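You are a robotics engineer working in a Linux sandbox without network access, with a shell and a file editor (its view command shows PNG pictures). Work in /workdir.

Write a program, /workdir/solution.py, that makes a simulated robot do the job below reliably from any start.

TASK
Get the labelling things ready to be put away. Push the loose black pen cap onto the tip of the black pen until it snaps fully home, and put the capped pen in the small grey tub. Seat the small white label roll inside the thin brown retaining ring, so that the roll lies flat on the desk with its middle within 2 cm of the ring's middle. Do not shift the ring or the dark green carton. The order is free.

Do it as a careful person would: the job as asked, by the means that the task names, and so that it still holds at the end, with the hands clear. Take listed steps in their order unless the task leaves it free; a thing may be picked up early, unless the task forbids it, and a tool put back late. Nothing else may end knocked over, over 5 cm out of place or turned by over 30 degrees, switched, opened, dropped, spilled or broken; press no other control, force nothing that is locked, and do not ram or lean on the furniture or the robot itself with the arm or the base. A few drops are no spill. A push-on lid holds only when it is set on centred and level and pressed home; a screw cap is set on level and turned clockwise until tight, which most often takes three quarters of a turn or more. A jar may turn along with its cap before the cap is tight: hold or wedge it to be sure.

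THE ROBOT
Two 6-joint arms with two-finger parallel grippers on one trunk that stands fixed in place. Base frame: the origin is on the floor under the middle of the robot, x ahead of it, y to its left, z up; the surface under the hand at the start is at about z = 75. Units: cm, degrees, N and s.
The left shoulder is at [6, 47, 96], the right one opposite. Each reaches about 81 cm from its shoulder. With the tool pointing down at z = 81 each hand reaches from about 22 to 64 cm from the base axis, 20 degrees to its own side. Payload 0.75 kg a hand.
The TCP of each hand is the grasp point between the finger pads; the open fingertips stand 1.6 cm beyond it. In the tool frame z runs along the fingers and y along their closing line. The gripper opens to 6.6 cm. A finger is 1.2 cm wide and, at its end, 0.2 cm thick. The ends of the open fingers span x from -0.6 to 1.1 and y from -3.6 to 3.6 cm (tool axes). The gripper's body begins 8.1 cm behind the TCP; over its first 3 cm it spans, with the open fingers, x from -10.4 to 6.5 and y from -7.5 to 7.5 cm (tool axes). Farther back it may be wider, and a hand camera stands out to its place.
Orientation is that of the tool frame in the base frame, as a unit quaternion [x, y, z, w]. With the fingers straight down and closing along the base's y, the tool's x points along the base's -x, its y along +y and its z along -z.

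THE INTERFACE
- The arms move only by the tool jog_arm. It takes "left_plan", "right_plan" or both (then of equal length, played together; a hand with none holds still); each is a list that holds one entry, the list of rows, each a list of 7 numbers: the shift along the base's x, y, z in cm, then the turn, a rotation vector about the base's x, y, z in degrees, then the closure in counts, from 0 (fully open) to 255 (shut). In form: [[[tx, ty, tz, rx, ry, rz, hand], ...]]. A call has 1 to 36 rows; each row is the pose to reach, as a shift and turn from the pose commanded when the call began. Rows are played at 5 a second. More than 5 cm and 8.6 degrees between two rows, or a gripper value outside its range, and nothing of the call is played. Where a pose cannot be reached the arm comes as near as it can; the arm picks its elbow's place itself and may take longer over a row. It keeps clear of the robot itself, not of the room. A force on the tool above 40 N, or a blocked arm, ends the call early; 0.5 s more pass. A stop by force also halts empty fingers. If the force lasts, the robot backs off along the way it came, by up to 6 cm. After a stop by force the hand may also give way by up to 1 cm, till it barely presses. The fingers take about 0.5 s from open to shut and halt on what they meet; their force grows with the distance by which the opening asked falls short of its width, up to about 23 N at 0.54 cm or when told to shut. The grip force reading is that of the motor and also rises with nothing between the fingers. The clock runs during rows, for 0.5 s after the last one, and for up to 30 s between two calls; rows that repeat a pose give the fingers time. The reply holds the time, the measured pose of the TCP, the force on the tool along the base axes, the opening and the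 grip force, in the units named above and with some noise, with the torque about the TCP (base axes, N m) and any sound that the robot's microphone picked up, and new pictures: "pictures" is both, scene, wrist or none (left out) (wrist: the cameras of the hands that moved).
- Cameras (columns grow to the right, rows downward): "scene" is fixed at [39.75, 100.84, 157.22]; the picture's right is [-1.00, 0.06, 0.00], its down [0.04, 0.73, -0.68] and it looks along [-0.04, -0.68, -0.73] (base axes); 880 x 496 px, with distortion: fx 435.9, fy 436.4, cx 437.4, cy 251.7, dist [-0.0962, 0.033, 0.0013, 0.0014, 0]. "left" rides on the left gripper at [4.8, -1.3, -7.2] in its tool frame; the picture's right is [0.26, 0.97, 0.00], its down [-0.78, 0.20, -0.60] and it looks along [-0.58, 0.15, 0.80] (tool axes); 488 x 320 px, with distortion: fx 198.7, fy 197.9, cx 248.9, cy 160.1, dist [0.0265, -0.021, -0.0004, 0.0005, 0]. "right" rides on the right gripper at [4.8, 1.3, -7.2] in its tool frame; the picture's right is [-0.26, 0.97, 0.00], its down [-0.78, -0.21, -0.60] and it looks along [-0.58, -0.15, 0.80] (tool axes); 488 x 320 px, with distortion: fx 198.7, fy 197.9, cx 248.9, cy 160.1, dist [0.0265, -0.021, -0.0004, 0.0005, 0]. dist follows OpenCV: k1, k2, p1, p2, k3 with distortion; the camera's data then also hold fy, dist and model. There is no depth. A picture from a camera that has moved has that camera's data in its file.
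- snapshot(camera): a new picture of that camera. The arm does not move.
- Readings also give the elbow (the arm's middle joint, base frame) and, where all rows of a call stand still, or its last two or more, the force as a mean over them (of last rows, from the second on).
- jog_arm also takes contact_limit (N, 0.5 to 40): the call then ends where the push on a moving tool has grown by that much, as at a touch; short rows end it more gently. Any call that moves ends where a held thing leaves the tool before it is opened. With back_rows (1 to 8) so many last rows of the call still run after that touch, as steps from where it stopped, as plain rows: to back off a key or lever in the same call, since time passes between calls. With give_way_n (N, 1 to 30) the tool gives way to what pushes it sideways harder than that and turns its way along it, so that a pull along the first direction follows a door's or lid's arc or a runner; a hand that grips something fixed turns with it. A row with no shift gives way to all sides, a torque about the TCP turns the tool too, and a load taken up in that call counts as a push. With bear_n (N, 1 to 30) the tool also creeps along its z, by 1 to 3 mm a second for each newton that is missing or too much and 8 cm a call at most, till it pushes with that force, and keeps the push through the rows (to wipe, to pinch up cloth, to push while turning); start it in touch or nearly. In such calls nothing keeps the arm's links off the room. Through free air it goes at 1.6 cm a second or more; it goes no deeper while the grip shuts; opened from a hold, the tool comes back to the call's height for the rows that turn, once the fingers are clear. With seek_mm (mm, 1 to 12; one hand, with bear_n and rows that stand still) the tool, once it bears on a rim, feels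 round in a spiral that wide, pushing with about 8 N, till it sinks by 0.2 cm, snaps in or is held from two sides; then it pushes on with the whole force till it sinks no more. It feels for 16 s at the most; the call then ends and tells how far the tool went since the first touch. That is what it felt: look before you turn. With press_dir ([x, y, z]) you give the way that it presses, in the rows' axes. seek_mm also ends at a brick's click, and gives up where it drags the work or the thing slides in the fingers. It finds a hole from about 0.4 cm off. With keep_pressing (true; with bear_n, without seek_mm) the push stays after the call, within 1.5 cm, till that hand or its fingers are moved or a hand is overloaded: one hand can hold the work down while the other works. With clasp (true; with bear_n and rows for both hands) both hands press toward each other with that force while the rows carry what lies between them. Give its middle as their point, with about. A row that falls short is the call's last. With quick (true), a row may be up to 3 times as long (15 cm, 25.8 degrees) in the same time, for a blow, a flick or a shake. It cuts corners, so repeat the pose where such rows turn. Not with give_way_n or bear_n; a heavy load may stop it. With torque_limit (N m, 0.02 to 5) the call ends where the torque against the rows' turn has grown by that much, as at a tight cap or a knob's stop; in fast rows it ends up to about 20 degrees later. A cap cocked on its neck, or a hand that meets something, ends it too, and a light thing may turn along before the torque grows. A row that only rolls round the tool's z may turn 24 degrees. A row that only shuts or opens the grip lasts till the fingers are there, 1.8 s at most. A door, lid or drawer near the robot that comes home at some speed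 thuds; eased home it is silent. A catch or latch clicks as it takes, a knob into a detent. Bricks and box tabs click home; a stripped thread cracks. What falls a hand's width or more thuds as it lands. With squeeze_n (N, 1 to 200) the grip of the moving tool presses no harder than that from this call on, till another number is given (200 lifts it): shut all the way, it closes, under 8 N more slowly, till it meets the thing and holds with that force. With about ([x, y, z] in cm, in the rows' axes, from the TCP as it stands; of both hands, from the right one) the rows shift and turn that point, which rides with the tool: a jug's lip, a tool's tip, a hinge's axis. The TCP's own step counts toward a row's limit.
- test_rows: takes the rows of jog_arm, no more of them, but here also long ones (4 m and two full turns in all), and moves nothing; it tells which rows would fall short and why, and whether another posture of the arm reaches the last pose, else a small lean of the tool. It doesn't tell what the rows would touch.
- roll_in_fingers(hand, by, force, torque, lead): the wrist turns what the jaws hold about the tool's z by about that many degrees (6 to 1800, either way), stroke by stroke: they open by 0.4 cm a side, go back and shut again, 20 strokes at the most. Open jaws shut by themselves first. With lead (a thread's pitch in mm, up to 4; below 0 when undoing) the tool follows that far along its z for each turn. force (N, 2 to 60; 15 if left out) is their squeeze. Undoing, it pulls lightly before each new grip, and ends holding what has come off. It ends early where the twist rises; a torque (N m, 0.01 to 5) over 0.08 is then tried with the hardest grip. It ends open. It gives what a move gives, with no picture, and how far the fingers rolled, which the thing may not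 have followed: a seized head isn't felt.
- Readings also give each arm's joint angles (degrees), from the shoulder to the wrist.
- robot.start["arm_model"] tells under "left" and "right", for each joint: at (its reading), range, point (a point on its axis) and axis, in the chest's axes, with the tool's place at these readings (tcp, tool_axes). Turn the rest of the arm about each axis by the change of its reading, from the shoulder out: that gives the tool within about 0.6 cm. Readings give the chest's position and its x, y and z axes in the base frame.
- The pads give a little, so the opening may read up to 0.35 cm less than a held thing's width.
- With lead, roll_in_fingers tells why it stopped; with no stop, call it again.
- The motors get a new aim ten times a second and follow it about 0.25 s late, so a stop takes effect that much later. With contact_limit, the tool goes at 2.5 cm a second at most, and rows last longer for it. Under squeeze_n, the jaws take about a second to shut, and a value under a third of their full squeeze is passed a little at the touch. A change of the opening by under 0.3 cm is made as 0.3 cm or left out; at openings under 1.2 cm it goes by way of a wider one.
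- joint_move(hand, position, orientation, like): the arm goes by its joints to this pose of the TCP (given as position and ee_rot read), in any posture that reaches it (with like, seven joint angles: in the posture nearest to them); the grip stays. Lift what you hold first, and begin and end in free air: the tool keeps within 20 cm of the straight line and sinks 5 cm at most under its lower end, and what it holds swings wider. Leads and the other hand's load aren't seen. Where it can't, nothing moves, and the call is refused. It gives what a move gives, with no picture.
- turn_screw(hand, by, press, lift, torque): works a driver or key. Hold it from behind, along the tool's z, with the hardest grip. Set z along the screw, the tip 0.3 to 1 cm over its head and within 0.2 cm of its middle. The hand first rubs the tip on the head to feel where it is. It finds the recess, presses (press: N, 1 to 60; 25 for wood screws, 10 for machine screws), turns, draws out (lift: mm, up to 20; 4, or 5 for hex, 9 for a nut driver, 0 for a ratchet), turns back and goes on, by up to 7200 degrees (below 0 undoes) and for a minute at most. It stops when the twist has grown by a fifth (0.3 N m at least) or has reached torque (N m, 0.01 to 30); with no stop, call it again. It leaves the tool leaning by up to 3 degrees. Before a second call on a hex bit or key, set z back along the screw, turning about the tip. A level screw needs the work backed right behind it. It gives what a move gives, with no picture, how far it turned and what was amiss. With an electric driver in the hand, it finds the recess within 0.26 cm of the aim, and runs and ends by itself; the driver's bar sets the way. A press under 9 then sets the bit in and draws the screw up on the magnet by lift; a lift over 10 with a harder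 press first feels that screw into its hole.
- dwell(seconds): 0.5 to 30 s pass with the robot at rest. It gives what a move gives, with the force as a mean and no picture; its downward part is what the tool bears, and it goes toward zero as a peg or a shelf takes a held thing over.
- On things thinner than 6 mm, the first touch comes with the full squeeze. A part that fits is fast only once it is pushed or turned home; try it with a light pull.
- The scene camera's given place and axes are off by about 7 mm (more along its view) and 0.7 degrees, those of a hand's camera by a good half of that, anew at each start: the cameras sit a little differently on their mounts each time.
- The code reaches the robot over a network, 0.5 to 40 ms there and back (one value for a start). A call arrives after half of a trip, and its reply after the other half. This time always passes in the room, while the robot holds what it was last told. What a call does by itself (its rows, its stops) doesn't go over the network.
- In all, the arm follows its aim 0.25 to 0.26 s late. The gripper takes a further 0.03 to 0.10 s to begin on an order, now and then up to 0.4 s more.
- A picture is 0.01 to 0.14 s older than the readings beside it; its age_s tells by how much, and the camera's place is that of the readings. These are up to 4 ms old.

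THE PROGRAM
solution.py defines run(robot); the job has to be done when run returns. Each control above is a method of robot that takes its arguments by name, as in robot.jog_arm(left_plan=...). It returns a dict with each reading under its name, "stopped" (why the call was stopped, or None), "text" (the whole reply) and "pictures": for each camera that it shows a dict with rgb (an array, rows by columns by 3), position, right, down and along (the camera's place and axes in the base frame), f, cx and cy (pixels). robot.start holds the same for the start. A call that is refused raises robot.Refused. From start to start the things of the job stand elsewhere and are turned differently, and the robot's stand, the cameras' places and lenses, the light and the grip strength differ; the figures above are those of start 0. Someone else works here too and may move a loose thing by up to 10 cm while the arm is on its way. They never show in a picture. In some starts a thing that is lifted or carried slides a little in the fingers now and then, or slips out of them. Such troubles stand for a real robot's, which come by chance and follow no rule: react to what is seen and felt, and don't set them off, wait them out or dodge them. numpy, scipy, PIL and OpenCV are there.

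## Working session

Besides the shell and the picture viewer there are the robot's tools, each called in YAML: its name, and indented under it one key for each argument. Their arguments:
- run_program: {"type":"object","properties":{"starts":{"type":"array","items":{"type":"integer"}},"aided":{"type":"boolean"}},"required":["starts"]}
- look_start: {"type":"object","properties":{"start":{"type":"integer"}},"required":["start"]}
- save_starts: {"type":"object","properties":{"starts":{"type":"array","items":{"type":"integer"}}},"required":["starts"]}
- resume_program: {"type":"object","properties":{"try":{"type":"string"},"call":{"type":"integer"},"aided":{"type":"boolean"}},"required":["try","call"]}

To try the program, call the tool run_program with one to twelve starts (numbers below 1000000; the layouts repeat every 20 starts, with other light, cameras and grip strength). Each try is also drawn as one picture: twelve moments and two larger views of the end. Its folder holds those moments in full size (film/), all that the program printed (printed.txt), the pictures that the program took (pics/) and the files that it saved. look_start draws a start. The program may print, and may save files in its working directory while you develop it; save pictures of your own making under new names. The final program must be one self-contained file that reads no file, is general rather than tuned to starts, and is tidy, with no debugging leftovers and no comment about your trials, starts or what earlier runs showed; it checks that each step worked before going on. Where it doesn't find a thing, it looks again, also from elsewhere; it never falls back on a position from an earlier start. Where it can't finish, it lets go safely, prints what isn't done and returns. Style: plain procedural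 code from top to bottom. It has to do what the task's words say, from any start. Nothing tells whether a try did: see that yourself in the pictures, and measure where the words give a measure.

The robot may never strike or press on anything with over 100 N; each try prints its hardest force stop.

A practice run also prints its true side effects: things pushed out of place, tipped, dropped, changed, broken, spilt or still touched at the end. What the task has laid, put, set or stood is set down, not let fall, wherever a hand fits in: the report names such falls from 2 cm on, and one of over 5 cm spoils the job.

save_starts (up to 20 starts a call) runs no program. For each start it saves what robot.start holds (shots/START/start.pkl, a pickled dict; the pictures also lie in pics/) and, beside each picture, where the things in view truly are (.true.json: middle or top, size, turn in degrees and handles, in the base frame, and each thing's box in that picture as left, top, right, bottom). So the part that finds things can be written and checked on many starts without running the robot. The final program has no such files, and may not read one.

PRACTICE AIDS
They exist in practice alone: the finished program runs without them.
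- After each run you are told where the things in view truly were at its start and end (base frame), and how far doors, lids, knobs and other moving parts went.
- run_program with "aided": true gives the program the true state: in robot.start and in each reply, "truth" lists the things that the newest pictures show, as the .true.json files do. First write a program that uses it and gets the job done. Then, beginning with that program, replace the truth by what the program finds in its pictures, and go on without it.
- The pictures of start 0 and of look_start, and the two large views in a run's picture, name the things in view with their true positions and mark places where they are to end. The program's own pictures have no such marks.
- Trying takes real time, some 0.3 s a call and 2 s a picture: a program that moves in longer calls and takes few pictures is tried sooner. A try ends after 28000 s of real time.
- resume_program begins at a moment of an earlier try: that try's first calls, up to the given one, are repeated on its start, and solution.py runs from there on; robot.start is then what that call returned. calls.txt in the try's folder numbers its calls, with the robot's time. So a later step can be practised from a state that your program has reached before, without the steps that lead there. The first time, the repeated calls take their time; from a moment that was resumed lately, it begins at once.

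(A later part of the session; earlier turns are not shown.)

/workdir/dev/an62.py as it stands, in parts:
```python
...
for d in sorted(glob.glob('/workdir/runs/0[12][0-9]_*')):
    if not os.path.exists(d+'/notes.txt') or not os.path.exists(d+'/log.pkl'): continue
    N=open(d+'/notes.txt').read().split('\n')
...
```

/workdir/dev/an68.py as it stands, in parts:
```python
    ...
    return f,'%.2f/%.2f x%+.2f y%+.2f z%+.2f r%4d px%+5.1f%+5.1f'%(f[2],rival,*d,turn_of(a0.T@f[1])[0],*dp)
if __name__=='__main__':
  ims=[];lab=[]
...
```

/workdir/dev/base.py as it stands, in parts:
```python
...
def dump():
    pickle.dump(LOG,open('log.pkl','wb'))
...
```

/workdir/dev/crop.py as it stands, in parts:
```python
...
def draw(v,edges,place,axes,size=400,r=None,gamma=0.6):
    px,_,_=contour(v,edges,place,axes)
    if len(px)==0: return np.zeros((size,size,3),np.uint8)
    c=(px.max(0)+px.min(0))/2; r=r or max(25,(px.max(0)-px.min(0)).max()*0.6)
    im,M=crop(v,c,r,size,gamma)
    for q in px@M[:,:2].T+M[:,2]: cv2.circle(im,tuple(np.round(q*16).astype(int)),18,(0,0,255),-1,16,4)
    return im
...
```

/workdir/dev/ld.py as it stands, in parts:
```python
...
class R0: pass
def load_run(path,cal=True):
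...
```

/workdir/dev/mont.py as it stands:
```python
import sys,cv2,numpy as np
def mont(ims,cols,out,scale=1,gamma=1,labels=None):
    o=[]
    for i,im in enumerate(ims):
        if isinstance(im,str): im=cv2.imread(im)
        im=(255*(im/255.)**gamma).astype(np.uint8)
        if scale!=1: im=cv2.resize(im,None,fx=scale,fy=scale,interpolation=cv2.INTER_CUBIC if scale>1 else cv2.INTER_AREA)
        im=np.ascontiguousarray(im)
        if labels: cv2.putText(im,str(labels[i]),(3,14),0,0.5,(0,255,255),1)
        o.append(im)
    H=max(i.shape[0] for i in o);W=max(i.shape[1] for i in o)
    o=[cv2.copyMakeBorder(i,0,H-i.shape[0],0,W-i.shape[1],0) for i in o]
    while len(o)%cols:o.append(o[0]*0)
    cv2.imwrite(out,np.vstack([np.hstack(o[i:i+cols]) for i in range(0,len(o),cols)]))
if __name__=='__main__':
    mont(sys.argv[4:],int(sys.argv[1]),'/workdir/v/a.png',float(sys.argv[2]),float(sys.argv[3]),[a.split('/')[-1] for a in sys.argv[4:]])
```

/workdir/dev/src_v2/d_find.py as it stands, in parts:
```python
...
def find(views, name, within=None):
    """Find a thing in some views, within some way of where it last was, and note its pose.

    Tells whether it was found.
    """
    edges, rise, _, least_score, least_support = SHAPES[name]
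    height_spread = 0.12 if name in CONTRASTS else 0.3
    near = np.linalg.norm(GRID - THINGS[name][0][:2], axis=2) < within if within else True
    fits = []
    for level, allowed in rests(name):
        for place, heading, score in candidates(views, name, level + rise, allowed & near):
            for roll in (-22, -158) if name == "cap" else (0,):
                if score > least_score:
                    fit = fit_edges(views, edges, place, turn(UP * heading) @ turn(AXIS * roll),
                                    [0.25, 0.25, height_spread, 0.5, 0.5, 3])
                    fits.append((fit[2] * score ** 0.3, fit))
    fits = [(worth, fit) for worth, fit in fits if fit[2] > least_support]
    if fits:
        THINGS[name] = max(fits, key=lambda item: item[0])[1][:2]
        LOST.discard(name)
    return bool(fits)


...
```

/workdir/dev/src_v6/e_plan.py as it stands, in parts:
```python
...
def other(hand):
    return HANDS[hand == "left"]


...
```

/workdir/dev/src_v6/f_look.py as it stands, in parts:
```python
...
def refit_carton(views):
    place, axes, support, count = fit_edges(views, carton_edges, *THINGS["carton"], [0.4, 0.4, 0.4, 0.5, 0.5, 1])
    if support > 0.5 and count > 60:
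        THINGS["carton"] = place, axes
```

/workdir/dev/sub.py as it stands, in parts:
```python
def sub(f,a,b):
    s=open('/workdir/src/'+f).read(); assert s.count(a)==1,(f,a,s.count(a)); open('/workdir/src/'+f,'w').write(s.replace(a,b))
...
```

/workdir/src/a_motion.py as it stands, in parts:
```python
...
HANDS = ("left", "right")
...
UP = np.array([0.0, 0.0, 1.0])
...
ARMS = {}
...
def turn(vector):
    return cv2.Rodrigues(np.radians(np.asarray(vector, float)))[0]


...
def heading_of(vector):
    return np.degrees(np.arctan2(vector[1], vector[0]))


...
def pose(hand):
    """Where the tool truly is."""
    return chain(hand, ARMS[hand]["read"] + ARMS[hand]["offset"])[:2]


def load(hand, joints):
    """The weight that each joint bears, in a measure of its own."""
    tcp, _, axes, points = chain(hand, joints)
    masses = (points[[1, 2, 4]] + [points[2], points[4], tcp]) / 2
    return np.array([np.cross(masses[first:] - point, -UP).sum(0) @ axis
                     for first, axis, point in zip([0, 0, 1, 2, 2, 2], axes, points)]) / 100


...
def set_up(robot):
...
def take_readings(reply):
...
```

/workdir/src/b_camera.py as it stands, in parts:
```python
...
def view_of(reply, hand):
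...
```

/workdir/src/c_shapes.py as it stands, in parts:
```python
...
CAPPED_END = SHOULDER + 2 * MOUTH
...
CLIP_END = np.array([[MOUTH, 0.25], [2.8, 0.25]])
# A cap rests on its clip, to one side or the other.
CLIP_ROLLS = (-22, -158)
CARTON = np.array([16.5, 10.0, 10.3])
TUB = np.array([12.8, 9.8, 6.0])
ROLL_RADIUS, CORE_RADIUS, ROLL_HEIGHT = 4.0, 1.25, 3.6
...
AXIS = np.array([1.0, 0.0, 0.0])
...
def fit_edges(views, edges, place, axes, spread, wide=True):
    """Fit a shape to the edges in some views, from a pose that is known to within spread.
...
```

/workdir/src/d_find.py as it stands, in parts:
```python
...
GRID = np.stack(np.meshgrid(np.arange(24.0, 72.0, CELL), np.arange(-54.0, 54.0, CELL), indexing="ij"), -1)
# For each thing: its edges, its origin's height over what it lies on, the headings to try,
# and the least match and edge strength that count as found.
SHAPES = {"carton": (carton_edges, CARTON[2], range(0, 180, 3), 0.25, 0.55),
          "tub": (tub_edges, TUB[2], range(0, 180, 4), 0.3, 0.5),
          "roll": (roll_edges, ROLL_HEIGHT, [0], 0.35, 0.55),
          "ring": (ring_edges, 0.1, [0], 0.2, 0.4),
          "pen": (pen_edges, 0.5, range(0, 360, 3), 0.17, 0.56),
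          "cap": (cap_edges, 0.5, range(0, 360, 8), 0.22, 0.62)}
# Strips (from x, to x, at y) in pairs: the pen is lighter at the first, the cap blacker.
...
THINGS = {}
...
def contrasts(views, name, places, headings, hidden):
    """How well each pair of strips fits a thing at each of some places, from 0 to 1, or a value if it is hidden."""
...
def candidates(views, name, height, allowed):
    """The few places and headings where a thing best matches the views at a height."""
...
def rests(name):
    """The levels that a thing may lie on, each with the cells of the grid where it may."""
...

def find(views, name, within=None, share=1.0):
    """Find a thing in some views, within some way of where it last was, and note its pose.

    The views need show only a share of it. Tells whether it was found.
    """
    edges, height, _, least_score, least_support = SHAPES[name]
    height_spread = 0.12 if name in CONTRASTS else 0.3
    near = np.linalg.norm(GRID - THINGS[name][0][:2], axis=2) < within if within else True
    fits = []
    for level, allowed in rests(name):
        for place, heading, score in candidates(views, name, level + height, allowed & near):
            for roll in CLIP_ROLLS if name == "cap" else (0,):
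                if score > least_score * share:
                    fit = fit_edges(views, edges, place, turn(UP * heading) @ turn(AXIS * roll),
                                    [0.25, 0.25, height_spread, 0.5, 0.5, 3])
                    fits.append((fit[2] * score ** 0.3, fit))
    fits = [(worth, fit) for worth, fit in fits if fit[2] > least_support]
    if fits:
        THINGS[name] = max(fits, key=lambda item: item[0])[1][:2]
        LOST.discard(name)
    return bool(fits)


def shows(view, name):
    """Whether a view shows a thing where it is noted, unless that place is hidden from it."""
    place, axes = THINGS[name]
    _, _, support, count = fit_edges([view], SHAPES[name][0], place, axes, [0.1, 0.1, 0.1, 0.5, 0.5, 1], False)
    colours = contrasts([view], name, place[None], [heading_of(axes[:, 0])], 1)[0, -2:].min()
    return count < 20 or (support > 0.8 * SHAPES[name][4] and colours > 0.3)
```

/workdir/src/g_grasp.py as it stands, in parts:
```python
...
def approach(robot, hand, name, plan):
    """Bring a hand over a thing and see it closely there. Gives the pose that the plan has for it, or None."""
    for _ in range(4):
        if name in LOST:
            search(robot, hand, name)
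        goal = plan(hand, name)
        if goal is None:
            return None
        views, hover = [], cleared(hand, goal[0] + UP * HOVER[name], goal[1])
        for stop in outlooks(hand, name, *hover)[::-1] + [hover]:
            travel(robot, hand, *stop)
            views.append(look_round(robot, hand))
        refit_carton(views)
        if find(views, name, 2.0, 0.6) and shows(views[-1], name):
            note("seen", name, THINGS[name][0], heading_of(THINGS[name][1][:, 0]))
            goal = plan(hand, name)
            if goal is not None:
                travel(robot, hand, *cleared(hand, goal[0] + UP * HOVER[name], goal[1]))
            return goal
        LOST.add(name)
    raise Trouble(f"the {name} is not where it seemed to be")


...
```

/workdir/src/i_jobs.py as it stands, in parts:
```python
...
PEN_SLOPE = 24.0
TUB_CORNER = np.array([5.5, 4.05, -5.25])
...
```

View /workdir/v/a.png

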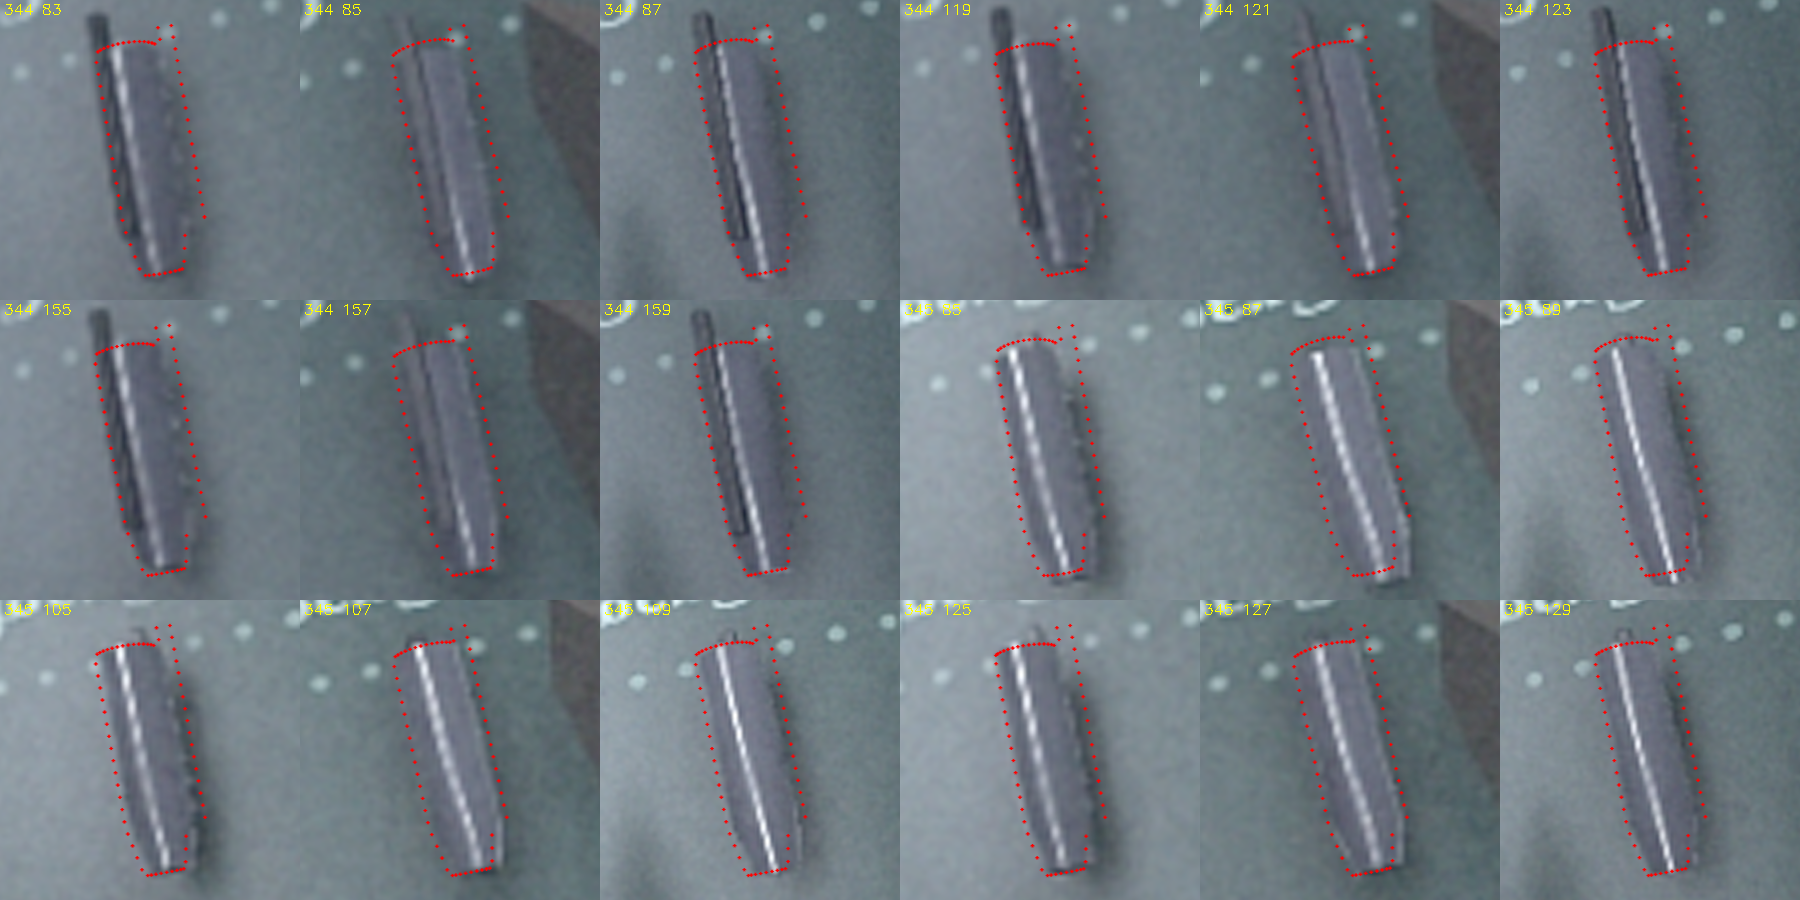

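```bash
cd /workdir/dev; ls ../runs/*/log.pkl | wc -l; ls -d ../runs/*/ | awk -F/ '{print substr($3,1,3)}' | uniq -c | tr '\n' ';'; ls ../runs/*/log.pkl | awk -F/ '{print substr($3,1,3)}' | uniq -c | tr '\n' ';'; cat an63.py | head -30; du -sh ../runs; df -h /workdir | tail -1
```

```text
101
      1 002;      2 003;      1 004;      2 005;      1 006;      1 007;      5 008;      1 009;      1 010;      1 011;      1 012;      1 013;      1 014;      1 015;      1 016;      1 017;      6 018;      1 019;      1 020;      6 021;      6 022;      6 023;      4 024;      6 025;      6 026;      2 027;      8 028;      6 029;      6 030;     10 031;      1 032;      6 033;      8 034;      8 035;      1 002;      2 003;      1 004;      2 005;      1 006;      1 007;      5 008;      1 009;      1 010;      1 011;      1 012;      1 013;      1 014;      1 015;      1 016;      1 017;      6 018;      1 019;      1 020;      6 021;      6 023;      4 024;      6 025;      6 026;      8 028;      6 029;      6 030;      1 032;      6 033;      8 034;      8 035;"""collect gauge pairs of many runs into gauges.pkl"""
from ld import *
import copy,os
out=[]
for d in sorted(sum([glob.glob('/workdir/runs/%s_*'%a) for a in ('024','025','026','028','029','030','032','033')],[])):
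    if not os.path.exists(d+'/log.pkl'): continue
    L=pickle.load(open(d+'/log.pkl','rb'))
    n=0
    for i,l in enumerate(L[:-1]):
        if l[0]=='snapshot' and l[1]['camera']=='right' and 'gauge_rods' in l[3]['stack'] and 'line_up' in l[3]['stack']:
            a=l[3]['state'][0]
            if 'taken' not in a['right']: continue
            out.append(dict(run=os.path.basename(d),call=i,arms=a,after=L[i+1][3]['state'][0],left=L[i-1][2]['pictures'],right=l[2]['pictures'],truth=l[2].get('truth')))
            n+=1
    print(os.path.basename(d),n,end='; ')
pickle.dump(out,open('gauges.pkl','wb')); print(len(out))
4.5G	../runs
/dev/vda        252G  6.3G   75G   8% /
```

```bash
cd /workdir/dev; cat > an76.py <<'EOF'
"""collect close-up groups (approach) for cap into closeups.pkl"""
from ld import *
import copy,os
out=[]
for d in sorted(sum([glob.glob('/workdir/runs/%s_*'%a) for a in ('021','023','024','025','026','028','029','030','032','033','034','035')],[])):
    if not os.path.exists(d+'/log.pkl'): continue
    L=pickle.load(open(d+'/log.pkl','rb'))
    idx=[i for i,l in enumerate(L) if l[0]=='snapshot' and 'approach' in l[3]['stack'] and 'search' not in l[3]['stack'] and 'cap_pen' in l[3]['stack']]
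    groups=[]
    for i in idx:
        if groups and i-groups[-1][-1]<5 and len(groups[-1])<3: groups[-1].append(i)
        else: groups.append([i])
    n=0
    for g in groups:
        a,t=L[g[-1]][3]['state']; hand=L[g[-1]][1]['camera']
        if 'cap' not in t: continue
        tcp=np.array(L[g[-1]][2][hand+'_position'])
        if 'pen' in t and np.linalg.norm(t['pen'][0]-tcp)<np.linalg.norm(t['cap'][0]-tcp): continue
        if n>3: continue
        tr=[x for i in g for x in (L[i][2].get('truth') or []) if x['name']=='pen cap']
        out.append(dict(run=os.path.basename(d),calls=g,start={k:v for k,v in L[0][2].items() if k not in('pictures',)},hand=hand,things=t,cal=L[-1][3]['cal'],replies=[L[i][2] for i in g],truth=tr[-1] if tr else None))
        n+=1
    print(os.path.basename(d),n,end='; ')
pickle.dump(out,open('closeups.pkl','wb')); print(len(out))
EOF
python3 an76.py; cat > an77.py <<'EOF'
from crop import *
import copy
C=pickle.load(open('closeups.pkl','rb'))
def views_of(c):
    r=R0(); r.start=c['start']; set_up(r)
    for h in HANDS: ARMS[h]['offset'],ARMS[h]['mount']=c['cal'][h]
    V=[]
    for o in c['replies']:
        take_readings(o); V.append(view_of(o,c['hand']))
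    THINGS.clear(); THINGS.update(copy.deepcopy(c['things'])); refit_carton(V)
    return V
if __name__=='__main__':
  for c in C:
    g=views_of(c)
    near=np.linalg.norm(GRID - THINGS['cap'][0][:2], axis=2) < 2
    fits=[]
    for level,allowed in rests('cap'):
        for place,heading,score in candidates(g,'cap',level+0.5,allowed&near):
            for roll in (-22,-158,-90,90):
                fit=fit_edges(g,cap_edges,place+UP*0.3*(roll==-90),turn(UP*heading)@turn(AXIS*roll),[0.25,0.25,0.12,0.5,0.5,3])
                fits.append((round(fit[2],2),roll,round(heading_of(fit[1][:,0])),round(float(score),2),round(fit[0][2]-level,2),fit))
    fits.sort(key=lambda f:-f[0]*f[3]**0.3)
    s=''
    if fits:
        place,axes=fits[0][-1][:2]
        _, _, support, count = fit_edges([g[-1]], cap_edges, place, axes, [0.1, 0.1, 0.1, 0.5, 0.5, 1], False)
        colours = contrasts([g[-1]], 'cap', place[None], [heading_of(axes[:, 0])], 1)[0, -2:].min()
        s='shows %.2f %.2f'%(support,colours)
    print(c['run'].replace('start',''),c['calls'][0],s,*[tuple(map(float,f[:5])) for f in fits[:3]],sep=' ')
EOF
time python3 an77.py | sed 's/\.0,/,/g'
```

```text
Traceback (most recent call last):
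  File "/workdir/dev/an76.py", line 17, in <module>
    tcp=np.array(L[g[-1]][2][hand+'_position'])
                 ~~~~~~~~~~~^^^^^^^^^^^^^^^^^^
KeyError: 'left_position'
Traceback (most recent call last):
  File "/workdir/dev/an77.py", line 3, in <module>
    C=pickle.load(open('closeups.pkl','rb'))
                  ~~~~^^^^^^^^^^^^^^^^^^^^^
FileNotFoundError: [Errno 2] No such file or directory: 'closeups.pkl'

real	0m0.501s
user	0m0.644s
sys	0m0.036s
```

```bash
cd /workdir/dev; python3 - <<'EOF'
s=open('an76.py').read()
s=s.replace("tcp=np.array(L[g[-1]][2][hand+'_position'])","tcp=np.array(L[g[-1]-1][2][hand+'_position'])")
s=s.replace("replies=[L[i][2] for i in g]","replies=[(L[i][2],L[i][3]['state'][0][hand]['read'],L[i][3]['state'][0][hand]['gap']) for i in g]")
open('an76.py','w').write(s)
s=open('an77.py').read()
s=s.replace("for o in c['replies']:\n        take_readings(o);","for o,ARMS[c['hand']]['read'],ARMS[c['hand']]['gap'] in c['replies']:\n       ")
open('an77.py','w').write(s)
EOF
python3 an76.py;time python3 an77.py | sed 's/\.0,/,/g'
```

```text
021_start1 1; 021_start10 0; 021_start11 1; 021_start2 1; 021_start3 1; 021_start4 1; 023_start10 1; 023_start11 1; 023_start13 1; 023_start15 1; 023_start16 0; 023_start9 1; 024_start16 1; 024_start17 1; 024_start19 1; 024_start6 1; 025_start1 1; 025_start2 1; 025_start3 3; 025_start4 2; 025_start5 1; 025_start8 1; 026_start25 1; 026_start27 1; 026_start32 1; 026_start34 1; 026_start35 1; 026_start39 1; 028_start41 1; 028_start43 1; 028_start44 1; 028_start46 1; 028_start47 1; 028_start49 1; 028_start50 1; 028_start52 1; 029_start42 1; 029_start45 1; 029_start48 2; 029_start50 1; 029_start51 1; 029_start52 1; 030_start51 1; 030_start52 1; 030_start53 1; 030_start54 1; 030_start55 1; 030_start56 1; 032_start208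 4; 033_start208 1; 033_start310 1; 033_start311 1; 033_start312 1; 033_start313 1; 033_start314 1; 034_start312 1; 034_start322 1; 034_start326 1; 034_start328 1; 034_start330 1; 034_start331 1; 034_start332 1; 034_start335 1; 035_start330 2; 035_start335 1; 035_start340 2; 035_start341 2; 035_start343 2; 035_start344 4; 035_start345 4; 035_start352 2; 87
021_1 51 shows 0.75 1.00 (0.77, -22, 91, 0.44, 0.55) (0.66, -158, -92, 0.38, 0.64) (0.63, -158, 92, 0.44, 0.61)
021_11 48 shows 0.80 1.00 (0.84, -22, 90, 0.45, 0.46) (0.73, -158, -92, 0.42, 0.6) (0.66, -158, 90, 0.45, 0.52)
021_2 51 shows 0.83 1.00 (0.79, -22, 90, 0.44, 0.45) (0.68, -158, 93, 0.44, 0.51) (0.67, -158, -92, 0.4, 0.56)
021_3 47 shows 0.74 1.00 (0.76, -22, 91, 0.44, 0.56) (0.64, -158, 91, 0.44, 0.67) (0.67, -158, -90, 0.37, 0.67)
021_4 79 shows 0.76 1.00 (0.74, -22, 90, 0.43, 0.61) (0.62, -158, 92, 0.43, 0.7) (0.62, -158, -93, 0.35, 0.68)
023_10 47 shows 0.84 1.00 (0.85, -22, 91, 0.42, 0.53) (0.69, -158, 91, 0.42, 0.56) (0.7, -158, -92, 0.38, 0.65)
023_11 48 shows 0.77 1.00 (0.79, -22, 90, 0.44, 0.56) (0.64, -158, 93, 0.44, 0.59) (0.67, -158, -93, 0.37, 0.66)
023_13 60 shows 0.78 1.00 (0.8, -22, 91, 0.43, 0.57) (0.7, -158, 93, 0.43, 0.62) (0.69, -158, -92, 0.38, 0.65)
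023_15 49 shows 0.80 1.00 (0.79, -22, 91, 0.43, 0.48) (0.68, -158, -92, 0.37, 0.58) (0.65, -158, 93, 0.43, 0.55)
023_9 58 shows 0.84 1.00 (0.82, -22, 90, 0.44, 0.47) (0.69, -158, 93, 0.44, 0.52) (0.68, -158, -92, 0.41, 0.6)
024_16 48 shows 0.78 1.00 (0.82, -22, 91, 0.43, 0.51) (0.63, -158, 94, 0.43, 0.61) (0.62, -90, 89, 0.43, 0.5)
024_17 47 shows 0.87 1.00 (0.85, -22, 91, 0.43, 0.54) (0.7, -158, 94, 0.43, 0.6) (0.72, -158, -92, 0.36, 0.67)
024_19 47 shows 0.88 1.00 (0.93, -22, 90, 0.42, 0.49) (0.77, -158, -92, 0.42, 0.64) (0.74, -158, 91, 0.42, 0.53)
024_6 49 shows 0.67 1.00 (0.75, -22, 90, 0.42, 0.61) (0.64, -158, 92, 0.42, 0.61) (0.61, -158, -94, 0.34, 0.61)
025_1 72 shows 0.70 1.00 (0.76, -22, 90, 0.47, 0.53) (0.66, -158, 91, 0.47, 0.58) (0.68, -158, -91, 0.41, 0.63)
025_2 74 shows 0.79 1.00 (0.82, -22, 90, 0.43, 0.47) (0.67, -158, 93, 0.43, 0.55) (0.67, -158, -92, 0.37, 0.58)
025_3 47 shows 0.73 1.00 (0.76, -22, 91, 0.42, 0.61) (0.67, -158, -92, 0.37, 0.69) (0.61, -158, 92, 0.42, 0.65)
025_3 70 shows 0.73 1.00 (0.79, -22, 92, 0.41, 0.54) (0.64, -158, 97, 0.41, 0.56) (0.64, -158, -91, 0.35, 0.6)
025_3 91 shows 0.70 1.00 (0.78, -22, 99, 0.45, 0.44) (0.63, -158, -82, 0.38, 0.57) (0.59, -158, 98, 0.45, 0.59)
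025_4 47 shows 0.70 1.00 (0.72, -22, 91, 0.41, 0.64) (0.62, -158, 93, 0.41, 0.66) (0.63, -158, -92, 0.34, 0.76)
025_4 71 shows 0.71 1.00 (0.74, -158, 91, 0.43, 0.71) (0.61, -22, 91, 0.43, 0.7) (0.61, -22, -89, 0.4, 0.82)
025_5 47 shows 0.79 1.00 (0.8, -22, 90, 0.43, 0.57) (0.67, -158, 93, 0.43, 0.67) (0.65, -158, -92, 0.38, 0.67)
025_8 53 shows 0.84 1.00 (0.85, -22, 90, 0.45, 0.5) (0.72, -158, -92, 0.41, 0.61) (0.7, -158, 91, 0.45, 0.54)
026_25 51 shows 0.80 1.00 (0.84, -22, 91, 0.44, 0.5) (0.7, -158, 91, 0.44, 0.51) (0.7, -158, -91, 0.4, 0.61)
026_27 47 shows 0.79 1.00 (0.8, -22, 91, 0.45, 0.54) (0.68, -158, 91, 0.45, 0.6) (0.7, -158, -92, 0.39, 0.65)
026_32 71 shows 0.76 1.00 (0.77, -22, 88, 0.42, 0.65) (0.64, -158, 91, 0.42, 0.71) (0.6, -90, 88, 0.42, 0.76)
026_34 49 shows 0.84 1.00 (0.89, -22, 90, 0.44, 0.46) (0.72, -158, -92, 0.41, 0.6) (0.7, -158, 90, 0.44, 0.5)
026_35 49 shows 0.79 1.00 (0.79, -22, 91, 0.43, 0.5) (0.63, -158, 93, 0.43, 0.55) (0.62, -158, -92, 0.37, 0.61)
026_39 47 shows 0.74 1.00 (0.81, -22, 90, 0.43, 0.56) (0.7, -158, -92, 0.42, 0.67) (0.68, -158, 91, 0.43, 0.61)
028_41 48 shows 0.89 1.00 (0.87, -22, 90, 0.43, 0.48) (0.69, -158, 94, 0.43, 0.56) (0.68, -90, 89, 0.43, 0.52)
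028_43 50 shows 0.79 1.00 (0.8, -22, 91, 0.43, 0.5) (0.7, -158, 92, 0.43, 0.6) (0.69, -158, -93, 0.39, 0.57)
028_44 49 shows 0.78 1.00 (0.79, -22, 90, 0.4, 0.56) (0.67, -158, 94, 0.4, 0.59) (0.63, -90, 89, 0.4, 0.57)
028_46 53 shows 0.81 1.00 (0.77, -22, 90, 0.41, 0.51) (0.71, -158, 93, 0.41, 0.61) (0.65, -158, -92, 0.37, 0.62)
028_47 48 shows 0.73 1.00 (0.73, -22, 91, 0.43, 0.68) (0.62, -158, 92, 0.43, 0.75) (0.63, -158, -92, 0.36, 0.77)
028_49 50 shows 0.80 1.00 (0.82, -22, 90, 0.45, 0.5) (0.69, -158, -93, 0.43, 0.63) (0.66, -158, 93, 0.45, 0.58)
028_50 54 shows 0.76 1.00 (0.79, -22, 89, 0.46, 0.44) (0.7, -158, -92, 0.44, 0.58) (0.64, -158, 90, 0.46, 0.54)
028_52 49 shows 0.67 1.00 (0.73, -22, 89, 0.44, 0.66) (0.61, -158, 90, 0.44, 0.72) (0.64, -158, -93, 0.35, 0.72)
029_42 51 shows 0.79 1.00 (0.76, -22, 90, 0.4, 0.52) (0.62, -158, -93, 0.34, 0.63) (0.59, -158, 93, 0.4, 0.56)
029_45 49 shows 0.69 1.00 (0.76, -22, 91, 0.44, 0.48) (0.64, -158, 91, 0.44, 0.57) (0.66, -158, -92, 0.39, 0.56)
029_48 47 shows 0.80 1.00 (0.8, -22, 90, 0.43, 0.61) (0.68, -158, 91, 0.43, 0.65) (0.67, -158, -93, 0.36, 0.7)
029_48 203 shows 0.82 0.72 (0.88, -22, 14, 0.4, 0.64) (0.7, -158, 13, 0.4, 0.6) (0.7, -158, -167, 0.38, 0.73)
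029_50 75 shows 0.84 1.00 (0.83, -22, 90, 0.42, 0.43) (0.67, -158, 94, 0.42, 0.49) (0.64, -90, 89, 0.42, 0.4)
029_51 47 shows 0.82 1.00 (0.8, -22, 91, 0.42, 0.53) (0.67, -158, -92, 0.38, 0.66) (0.63, -158, 91, 0.42, 0.63)
029_52 78 shows 0.68 1.00 (0.69, -22, 90, 0.42, 0.63) (0.56, -158, 92, 0.42, 0.74) (0.55, -158, -93, 0.32, 0.69)
030_51 71 shows 0.72 1.00 (0.78, -22, 90, 0.41, 0.55) (0.64, -158, 90, 0.41, 0.61) (0.66, -158, -92, 0.37, 0.66)
030_52 56 shows 0.66 1.00 (0.7, -22, 90, 0.4, 0.65) (0.61, -158, 93, 0.4, 0.71) (0.57, -90, 88, 0.4, 0.81)
030_53 59 shows 0.71 1.00 (0.77, -22, 91, 0.43, 0.51) (0.67, -158, 94, 0.43, 0.61) (0.63, -158, -91, 0.36, 0.62)
030_54 53 shows 0.75 1.00 (0.76, -22, 90, 0.42, 0.54) (0.63, -158, 94, 0.42, 0.57) (0.6, -90, 89, 0.42, 0.59)
030_55 51 shows 0.81 1.00 (0.8, -22, 90, 0.43, 0.49) (0.65, -158, 94, 0.43, 0.56) (0.6, -90, 89, 0.43, 0.54)
030_56 52 shows 0.81 1.00 (0.85, -22, 91, 0.43, 0.52) (0.7, -158, 93, 0.43, 0.56) (0.7, -158, -91, 0.38, 0.65)
032_208 57 shows 0.83 1.00 (0.84, -22, 89, 0.44, 0.6) (0.67, -158, 91, 0.44, 0.58) (0.68, -158, -93, 0.41, 0.7)
032_208 83 shows 0.74 1.00 (0.85, -158, 47, 0.41, 0.69) (0.73, -22, 47, 0.41, 0.71) (0.68, -22, -133, 0.41, 0.73)
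032_208 313 shows 0.85 0.88 (0.91, -158, 46, 0.39, 0.56) (0.79, -22, 45, 0.39, 0.64) (0.75, -22, -133, 0.42, 0.68)
032_208 449 shows 0.95 0.87 (0.98, -158, 15, 0.39, 0.5) (0.78, -22, 14, 0.39, 0.59) (0.79, -22, -163, 0.37, 0.58)
033_208 53 shows 0.84 1.00 (0.85, -22, 90, 0.46, 0.5) (0.7, -158, 91, 0.46, 0.57) (0.7, -158, -91, 0.43, 0.63)
033_310 90 shows 0.85 1.00 (0.85, -22, 90, 0.43, 0.55) (0.71, -158, 94, 0.43, 0.61) (0.69, -158, -92, 0.37, 0.65)
033_311 57 shows 0.75 1.00 (0.75, -22, 90, 0.43, 0.51) (0.66, -158, 93, 0.43, 0.6) (0.59, -90, 89, 0.43, 0.59)
033_312 52 shows 0.78 1.00 (0.78, -22, 90, 0.44, 0.54) (0.65, -158, 92, 0.44, 0.58) (0.62, -90, 89, 0.44, 0.57)
033_313 54 shows 0.89 1.00 (0.85, -22, 91, 0.43, 0.49) (0.67, -90, 89, 0.43, 0.49) (0.66, -158, 94, 0.43, 0.56)
033_314 54 shows 0.78 1.00 (0.74, -22, 91, 0.43, 0.55) (0.63, -158, 92, 0.43, 0.56) (0.65, -158, -92, 0.37, 0.69)
034_312 53 shows 0.80 1.00 (0.8, -22, 90, 0.41, 0.51) (0.66, -158, 92, 0.41, 0.57) (0.64, -158, -92, 0.39, 0.59)
034_322 56 shows 0.77 1.00 (0.76, -22, 90, 0.44, 0.57) (0.63, -158, 93, 0.44, 0.64) (0.63, -158, -93, 0.36, 0.69)
034_326 70 shows 0.78 1.00 (0.82, -22, 90, 0.39, 0.58) (0.7, -158, -92, 0.36, 0.69) (0.65, -90, 89, 0.39, 0.58)
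034_328 57 shows 0.70 1.00 (0.74, -22, 90, 0.43, 0.52) (0.68, -158, 90, 0.43, 0.56) (0.65, -158, -92, 0.37, 0.62)
034_330 62 shows 0.77 1.00 (0.77, -22, 88, 0.42, 0.55) (0.66, -158, 91, 0.42, 0.63) (0.62, -90, 88, 0.42, 0.63)
034_331 56 shows 0.71 1.00 (0.74, -22, 89, 0.42, 0.6) (0.65, -158, 92, 0.42, 0.67) (0.65, -158, -93, 0.36, 0.72)
034_332 55 shows 0.76 1.00 (0.79, -22, 90, 0.37, 0.71) (0.64, -158, 93, 0.37, 0.63) (0.61, -90, 88, 0.37, 0.84)
034_335 72 shows 0.72 1.00 (0.78, -22, 90, 0.4, 0.49) (0.65, -158, 92, 0.4, 0.53) (0.62, -158, -93, 0.34, 0.55)
035_330 56 shows 0.76 1.00 (0.77, -22, 90, 0.43, 0.51) (0.69, -158, 93, 0.43, 0.57) (0.64, -158, -93, 0.38, 0.61)
035_330 151 shows 0.82 0.82 (0.89, -22, 15, 0.4, 0.67) (0.68, -158, 14, 0.4, 0.5) (0.68, -158, -166, 0.37, 0.69)
035_335 54 shows 0.72 1.00 (0.79, -22, 91, 0.4, 0.46) (0.64, -158, 91, 0.4, 0.5) (0.65, -158, -91, 0.35, 0.54)
035_340 53 shows 0.69 1.00 (0.79, -22, 90, 0.38, 0.68) (0.61, -158, 93, 0.38, 0.68) (0.59, -90, 89, 0.38, 0.78)
035_340 83 shows 0.64 0.72 (0.69, -158, 83, 0.38, 0.68) (0.6, -22, 82, 0.38, 0.73) (0.58, -22, -95, 0.34, 0.72)
035_341 57 shows 0.83 1.00 (0.82, -22, 90, 0.43, 0.55) (0.69, -158, 93, 0.43, 0.6) (0.69, -158, -92, 0.39, 0.66)
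035_341 88 shows 0.68 0.73 (0.71, -22, 88, 0.41, 0.6) (0.58, -158, 88, 0.41, 0.6) (0.58, -158, -95, 0.39, 0.66)
035_343 53 shows 0.70 1.00 (0.74, -22, 91, 0.41, 0.71) (0.62, -158, 93, 0.41, 0.68) (0.62, -158, -93, 0.34, 0.76)
035_343 83 shows 0.66 0.81 (0.73, -158, 84, 0.42, 0.57) (0.62, -22, 84, 0.42, 0.55) (0.58, -22, -96, 0.42, 0.58)
035_344 53 shows 0.75 1.00 (0.69, -22, 91, 0.41, 0.67) (0.56, -158, 93, 0.41, 0.71) (0.58, -158, -92, 0.31, 0.77)
035_344 83 shows 0.50 0.66 (0.58, -90, 88, 0.3, 0.7) (0.54, 90, 88, 0.3, 0.64) (0.47, -22, 88, 0.3, 0.5)
035_344 119 shows 0.41 0.70 (0.51, -22, 87, 0.32, 0.49) (0.5, 90, -96, 0.31, 0.64) (0.49, -90, -96, 0.31, 0.74)
035_344 155 shows 0.43 0.67 (0.56, -90, 88, 0.31, 0.61) (0.51, 90, 88, 0.31, 0.5) (0.5, -22, 87, 0.31, 0.42)
035_345 53 shows 0.75 1.00 (0.79, -22, 90, 0.42, 0.64) (0.6, -158, 90, 0.42, 0.59) (0.62, -158, -92, 0.35, 0.71)
035_345 85 shows 0.59 0.88 (0.66, -90, 89, 0.35, 0.94) (0.62, 90, 89, 0.35, 0.91) (0.6, -22, 91, 0.35, 0.67)
035_345 105 shows 0.44 0.80 (0.63, -90, 89, 0.34, 0.95) (0.59, -22, 90, 0.34, 0.62) (0.59, -90, -88, 0.34, 1.15)
035_345 125 shows 0.47 0.93 (0.61, -90, 89, 0.33, 0.9) (0.57, 90, 89, 0.33, 0.86) (0.56, -22, 90, 0.33, 0.62)
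035_352 56 shows 0.73 1.00 (0.77, -22, 90, 0.4, 0.59) (0.65, -158, 94, 0.4, 0.65) (0.62, -90, 89, 0.4, 0.62)
035_352 214 shows 0.98 0.90 (1.01, -22, 15, 0.4, 0.61) (0.86, -158, 16, 0.4, 0.5) (0.8, -158, -166, 0.36, 0.71)
real	3m6.998s
user	3m33.957s
sys	0m4.050s
```

```bash
cd /workdir/dev; cat > an78.py <<'EOF'
from an77 import *
sel=[c for c in C if c['run'][:3]=='035' or c['run'] in ('029_start52','030_start52','028_start52','025_start4','028_start47')]
for c in sel:
    g=views_of(c)
    near=np.linalg.norm(GRID - THINGS['cap'][0][:2], axis=2) < 2
    fits=[]
    for level,allowed in rests('cap'):
        for place,heading,score in candidates(g,'cap',level+0.5,allowed&near):
            for roll in (-22,-158,-90,30,70,110,150):
                fit=fit_edges(g,cap_edges,place+UP*0.3*(roll==-90),turn(UP*heading)@turn(AXIS*roll),[0.25,0.25,0.12,0.5,0.5,3])
                fits.append((round(fit[2],2),roll,round(heading_of(fit[1][:,0])),round(float(score),2),round(fit[0][2]-level,2),fit))
    fits.sort(key=lambda f:-f[0]*f[3]**0.3)
    s=''
    if fits:
        place,axes=fits[0][-1][:2]
        _, _, support, count = fit_edges([g[-1]], cap_edges, place, axes, [0.1, 0.1, 0.1, 0.5, 0.5, 1], False)
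        colours = contrasts([g[-1]], 'cap', place[None], [heading_of(axes[:, 0])], 1)[0, -2:].min()
        s='shows %.2f %.2f'%(support,colours)
    print(c['run'].replace('start',''),c['calls'][0],s,*[tuple(map(float,f[:5])) for f in fits[:3]],sep=' ')
EOF
time python3 an78.py | sed 's/\.0,/,/g'
```

```text
025_4 47 shows 0.70 1.00 (0.72, -22, 91, 0.41, 0.64) (0.64, 30, 90, 0.41, 0.6) (0.63, 150, 93, 0.41, 0.58)
025_4 71 shows 0.71 1.00 (0.74, -158, 91, 0.43, 0.71) (0.62, 30, 91, 0.43, 0.68) (0.61, -22, 91, 0.43, 0.7)
028_47 48 shows 0.73 1.00 (0.73, -22, 91, 0.43, 0.68) (0.68, 30, 90, 0.43, 0.63) (0.62, -158, 92, 0.43, 0.75)
028_52 49 shows 0.67 1.00 (0.73, -22, 89, 0.44, 0.66) (0.68, 30, 89, 0.44, 0.57) (0.61, -158, 90, 0.44, 0.72)
029_52 78 shows 0.68 1.00 (0.69, -22, 90, 0.42, 0.63) (0.64, 30, 89, 0.42, 0.58) (0.56, -158, 92, 0.42, 0.74)
030_52 56 shows 0.66 1.00 (0.7, -22, 90, 0.4, 0.65) (0.64, 30, 89, 0.4, 0.61) (0.61, -158, 93, 0.4, 0.71)
035_330 56 shows 0.76 1.00 (0.77, -22, 90, 0.43, 0.51) (0.72, 30, 89, 0.43, 0.46) (0.69, -158, 93, 0.43, 0.57)
035_330 151 shows 0.82 0.82 (0.89, -22, 15, 0.4, 0.67) (0.72, 30, 13, 0.4, 0.44) (0.68, -158, 14, 0.4, 0.5)
035_335 54 shows 0.72 1.00 (0.79, -22, 91, 0.4, 0.46) (0.72, 30, 91, 0.4, 0.37) (0.64, -158, 91, 0.4, 0.5)
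035_340 53 shows 0.69 1.00 (0.79, -22, 90, 0.38, 0.68) (0.73, 30, 89, 0.38, 0.64) (0.61, -158, 93, 0.38, 0.68)
035_340 83 shows 0.64 0.72 (0.69, -158, 83, 0.38, 0.68) (0.6, -22, 82, 0.38, 0.73) (0.58, 30, 82, 0.38, 0.63)
035_341 57 shows 0.83 1.00 (0.82, -22, 90, 0.43, 0.55) (0.76, 30, 89, 0.43, 0.52) (0.71, 150, 92, 0.43, 0.56)
035_341 88 shows 0.68 0.73 (0.71, -22, 88, 0.41, 0.6) (0.6, 30, 88, 0.41, 0.52) (0.58, -158, 88, 0.41, 0.6)
035_343 53 shows 0.70 1.00 (0.74, -22, 91, 0.41, 0.71) (0.66, 30, 90, 0.41, 0.61) (0.62, -158, 93, 0.41, 0.68)
035_343 83 shows 0.66 0.81 (0.73, -158, 84, 0.42, 0.57) (0.64, 150, 85, 0.42, 0.45) (0.62, -22, 84, 0.42, 0.55)
035_344 53 shows 0.75 1.00 (0.69, -22, 91, 0.41, 0.67) (0.64, 30, 89, 0.41, 0.62) (0.56, -158, 93, 0.41, 0.71)
035_344 83 shows 0.50 0.66 (0.58, -90, 88, 0.3, 0.7) (0.57, 70, 88, 0.3, 0.68) (0.53, 110, 88, 0.3, 0.67)
035_344 119 shows 0.48 0.65 (0.52, 70, 84, 0.32, 0.67) (0.51, -22, 87, 0.32, 0.49) (0.51, 70, -95, 0.31, 0.72)
035_344 155 shows 0.43 0.67 (0.56, -90, 88, 0.31, 0.61) (0.53, 70, 88, 0.31, 0.59) (0.51, 30, 87, 0.31, 0.41)
035_345 53 shows 0.75 1.00 (0.79, -22, 90, 0.42, 0.64) (0.72, 30, 89, 0.42, 0.55) (0.6, -158, 90, 0.42, 0.59)
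035_345 85 shows 0.57 0.90 (0.68, 110, 91, 0.35, 0.99) (0.66, -90, 89, 0.35, 0.94) (0.63, 70, 89, 0.35, 0.93)
035_345 105 shows 0.44 0.80 (0.64, 110, 90, 0.34, 0.98) (0.63, -90, 89, 0.34, 0.95) (0.61, 70, -89, 0.34, 1.12)
035_345 125 shows 0.47 0.93 (0.61, -90, 89, 0.33, 0.9) (0.61, 110, 90, 0.33, 0.96) (0.6, 70, 90, 0.33, 0.87)
035_352 56 shows 0.73 1.00 (0.77, -22, 90, 0.4, 0.59) (0.67, 30, 89, 0.4, 0.56) (0.66, 150, 93, 0.4, 0.63)
035_352 214 shows 0.98 0.90 (1.01, -22, 15, 0.4, 0.61) (0.89, 30, 15, 0.4, 0.44) (0.86, -158, 16, 0.4, 0.5)
real	0m54.512s
user	1m6.148s
sys	0m1.559s
```

```bash
cd /workdir/dev; cp -r ../src src_v7; python3 - <<'EOF'
from sub import *
sub('c_shapes.py','''# A cap rests on its clip, to one side or the other.
CLIP_ROLLS = (-22, -158)''','''# A cap rests with its clip to one side or the other; after a fall the clip may be under it or on top.
CLIP_ROLLS = (-22, -158, -90, 65, 115)''')
sub('d_find.py','''# and the least match and edge strength that count as found.
SHAPES = {"carton": (carton_edges, CARTON[2], range(0, 180, 3), 0.25, 0.55),
          "tub": (tub_edges, TUB[2], range(0, 180, 4), 0.3, 0.5),
          "roll": (roll_edges, ROLL_HEIGHT, [0], 0.35, 0.55),
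          "ring": (ring_edges, 0.1, [0], 0.2, 0.4),
          "pen": (pen_edges, 0.5, range(0, 360, 3), 0.17, 0.56),
          "cap": (cap_edges, 0.5, range(0, 360, 8), 0.22, 0.62)}''','''# and the least match and edge strength that count as found, from afar and from close by.
SHAPES = {"carton": (carton_edges, CARTON[2], range(0, 180, 3), (0.25, 0.55), (0.15, 0.55)),
          "tub": (tub_edges, TUB[2], range(0, 180, 4), (0.3, 0.5), (0.18, 0.5)),
          "roll": (roll_edges, ROLL_HEIGHT, [0], (0.35, 0.55), (0.21, 0.55)),
          "ring": (ring_edges, 0.1, [0], (0.2, 0.4), (0.12, 0.4)),
          "pen": (pen_edges, 0.5, range(0, 360, 3), (0.17, 0.56), (0.1, 0.56)),
          "cap": (cap_edges, 0.5, range(0, 360, 8), (0.22, 0.62), (0.15, 0.48))}''')
sub('d_find.py','''def find(views, name, within=None, share=1.0):
    """Find a thing in some views, within some way of where it last was, and note its pose.

    The views need show only a share of it. Tells whether it was found.
    """
    edges, height, _, least_score, least_support = SHAPES[name]
''','''def find(views, name, within=None, close=False):
    """Find a thing in some views, within some way of where it last was, and note its pose. Tells whether it did."""
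    edges, height, _, from_afar, from_close = SHAPES[name]
    least_score, least_support = from_close if close else from_afar
''')
sub('d_find.py','score > least_score * share:','score > least_score:')
sub('d_find.py','support > 0.8 * SHAPES[name][4] and','support > 0.8 * SHAPES[name][4][1] and')
sub('g_grasp.py','find(views, name, 2.0, 0.6)','find(views, name, 2.0, close=True)')
EOF
grep -n "SHAPES" ../src/*.py; grep -n "in tub" ../runs/03[0-5]*/notes.txt | awk '{print $1,$(NF-1),$NF}' | sed 's#../runs/##; s#/notes.txt##; s/start//' | awk '$2>0.42' | tr '\n' ';'
```

```text
../src/d_find.py:9:SHAPES = {"carton": (carton_edges, CARTON[2], range(0, 180, 3), (0.25, 0.55), (0.15, 0.55)),
../src/d_find.py:70:    edges, _, headings = SHAPES[name][:3]
../src/d_find.py:114:    edges, height, _, from_afar, from_close = SHAPES[name]
../src/d_find.py:136:    _, _, support, count = fit_edges([view], SHAPES[name][0], place, axes, [0.1, 0.1, 0.1, 0.5, 0.5, 1], False)
../src/d_find.py:138:    return count < 20 or (support > 0.8 * SHAPES[name][4][1] and colours > 0.3)
../src/f_look.py:40:            if find(fresh, "carton") and all([find(fresh, name) for name in SHAPES if name != "carton"]):
../src/f_look.py:45:    for name in set(SHAPES) - set(THINGS):
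../src/f_look.py:67:    arm, edges, (place, axes) = ARMS[hand], SHAPES[name][0], THINGS[name]
../src/g_grasp.py:156:        place, axes = spot + UP * (SHAPES[name][1] + 0.05), turn(UP * (handy + about))
030_51:43:142 0.63 189;030_52:41:121 0.63 192;030_53:44:128 0.55 192;030_54:43:124 0.49 192;030_54:46:124 0.58 192;030_55:48:126 0.52 189;030_56:40:118 0.49 192;030_56:43:118 0.64 192;032_208:231:514 0.61 189;033_208:46:123 0.61 189;033_310:52:166 0.64 192;033_311:41:127 0.55 192;033_312:46:118 0.65 192;033_313:42:124 0.59 192;033_314:41:122 0.45 192;033_314:44:122 0.51 189;034_312:44:122 0.7 189;034_322:41:123 0.72 192;034_326:44:138 0.5 192;034_328:42:128 0.53 192;034_330:45:141 0.51 189;034_331:44:130 0.49 192;034_331:45:130 0.54 192;034_332:44:126 0.61 189;035_330:76:227 0.54 189;035_335:60:158 0.62 189;035_340:49:152 0.47 177;035_340:52:152 0.49 192;035_340:54:157 0.44 363;035_340:57:157 0.53 384;035_341:51:150 0.57 189;035_343:49:150 0.5 192;035_352:117:302 0.58 189;
```

```bash
cd /workdir/dev; cat > an79.py <<'EOF'
from crop import *
import copy,os
def sup(views):
    place, axes = THINGS["tub"]; out=[]
    for x, y in itertools.product((-1, 1), (-1, 1)):
        corner = axes @ (TUB_CORNER * [x, y, 1])
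        pen_axes = turn(UP * heading_of(corner)) @ turn([0, PEN_SLOPE - 7, 0])
        pen, pen_axes, support, count = fit_edges(views, capped_edges, place + corner - pen_axes[:, 0] * CAPPED_END,pen_axes, [0.4, 0.3, 0.4, 0, 3, 3])
        out.append((round(support,2),count,pen,pen_axes))
    return max(out,key=lambda o:o[0]*(o[1]>80))
ims=[];lab=[]
for d in sorted(sum([glob.glob('/workdir/runs/%s_*'%a) for a in ('033','034','035')],[])):
    L,V=load_run(d)
    P=[v for v in V if v['stack'][-3:-1]==['stow_pen','look'] or v['stack'][-2:]==['stow_pen','look']]
    if not P: continue
    THINGS.clear(); THINGS.update(copy.deepcopy(L[P[0]['call']][3]['state'][1]))
    f=sup(P[:1])
    E=[v for v in V if 'survey' in v['stack']]
    E.sort(key=lambda v:np.linalg.norm(v['eye']-THINGS['tub'][0]))
    A=[v for v in V if 'stow_pen' in v['stack'] and 'approach' in v['stack']]
    print(os.path.basename(d),f[:2],'empty',[float(sup([v])[0]) for v in E[:4]],'held',[float(sup([v])[0]) for v in A[:3]])
    ims.append(draw(P[0],capped_edges,*f[2:],size=300)); lab.append(d[-3:]+' %.2f'%f[0])
mont(ims,6,'/workdir/v/a.png',1,1,lab)
EOF
python3 an79.py | sed 's/np.float64//'
```

```text
033_start208 ((0.61), 189) empty [0.41, 0.26, 0.33, 0.26] held [0.22, 0.21, 0.38]
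033_start310 ((0.64), 192) empty [0.31, 0.28, 0.42, 0.26] held [0.23, 0.52, 0.6]
033_start311 ((0.55), 192) empty [0.32, 0.23, 0.23, 0.25] held [0.37, 0.18, 0.47]
033_start312 ((0.65), 192) empty [0.28, 0.29, 0.24, 0.29] held [0.3, 0.51, 0.5]
033_start313 ((0.59), 192) empty [0.0, 0.24, 0.22, 0.3] held [0.24, 0.55, 0.5]
033_start314 ((0.51), 189) empty [0.27, 0.24, 0.23, 0.25] held [0.45, 0.24, 0.45]
034_start312 ((0.7), 189) empty [0.27, 0.31, 0.24, 0.26] held [0.3, 0.49, 0.46]
034_start322 ((0.72), 192) empty [0.32, 0.36, 0.39, 0.27] held [0.26, 0.29, 0.58]
034_start326 ((0.53), 192) empty [0.36, 0.23, 0.33, 0.21] held [0.2, 0.23, 0.41]
034_start328 ((0.59), 192) empty [0.4, 0.25, 0.25, 0.25] held [0.2, 0.19, 0.46]
034_start330 ((0.61), 189) empty [0.33, 0.24, 0.0, 0.24] held [0.21, 0.4, 0.57]
034_start331 ((0.54), 192) empty [0.27, 0.22, 0.27, 0.26] held [0.2, 0.21, 0.5]
034_start332 ((0.61), 189) empty [0.31, 0.29, 0.28, 0.28] held [0.24, 0.37, 0.41]
035_start330 ((0.68), 189) empty [0.36, 0.26, 0.0, 0.22] held [0.43, 0.28, 0.51]
035_start335 ((0.62), 189) empty [0.32, 0.25, 0.0, 0.29] held [0.28, 0.32, 0.44]
035_start340 ((0.49), 192) empty [0.0, 0.22, 0.0, 0.23] held [0.49, 0.46, 0.4]
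035_start341 ((0.57), 189) empty [0.0, 0.26, 0.24, 0.0] held [0.26, 0.25, 0.47]
035_start343 ((0.55), 189) empty [0.0, 0.3, 0.27, 0.24] held [0.24, 0.23, 0.42]
035_start352 ((0.59), 181) empty [0.25, 0.31, 0.29, 0.3] held [0.28, 0.27, 0.43]
```

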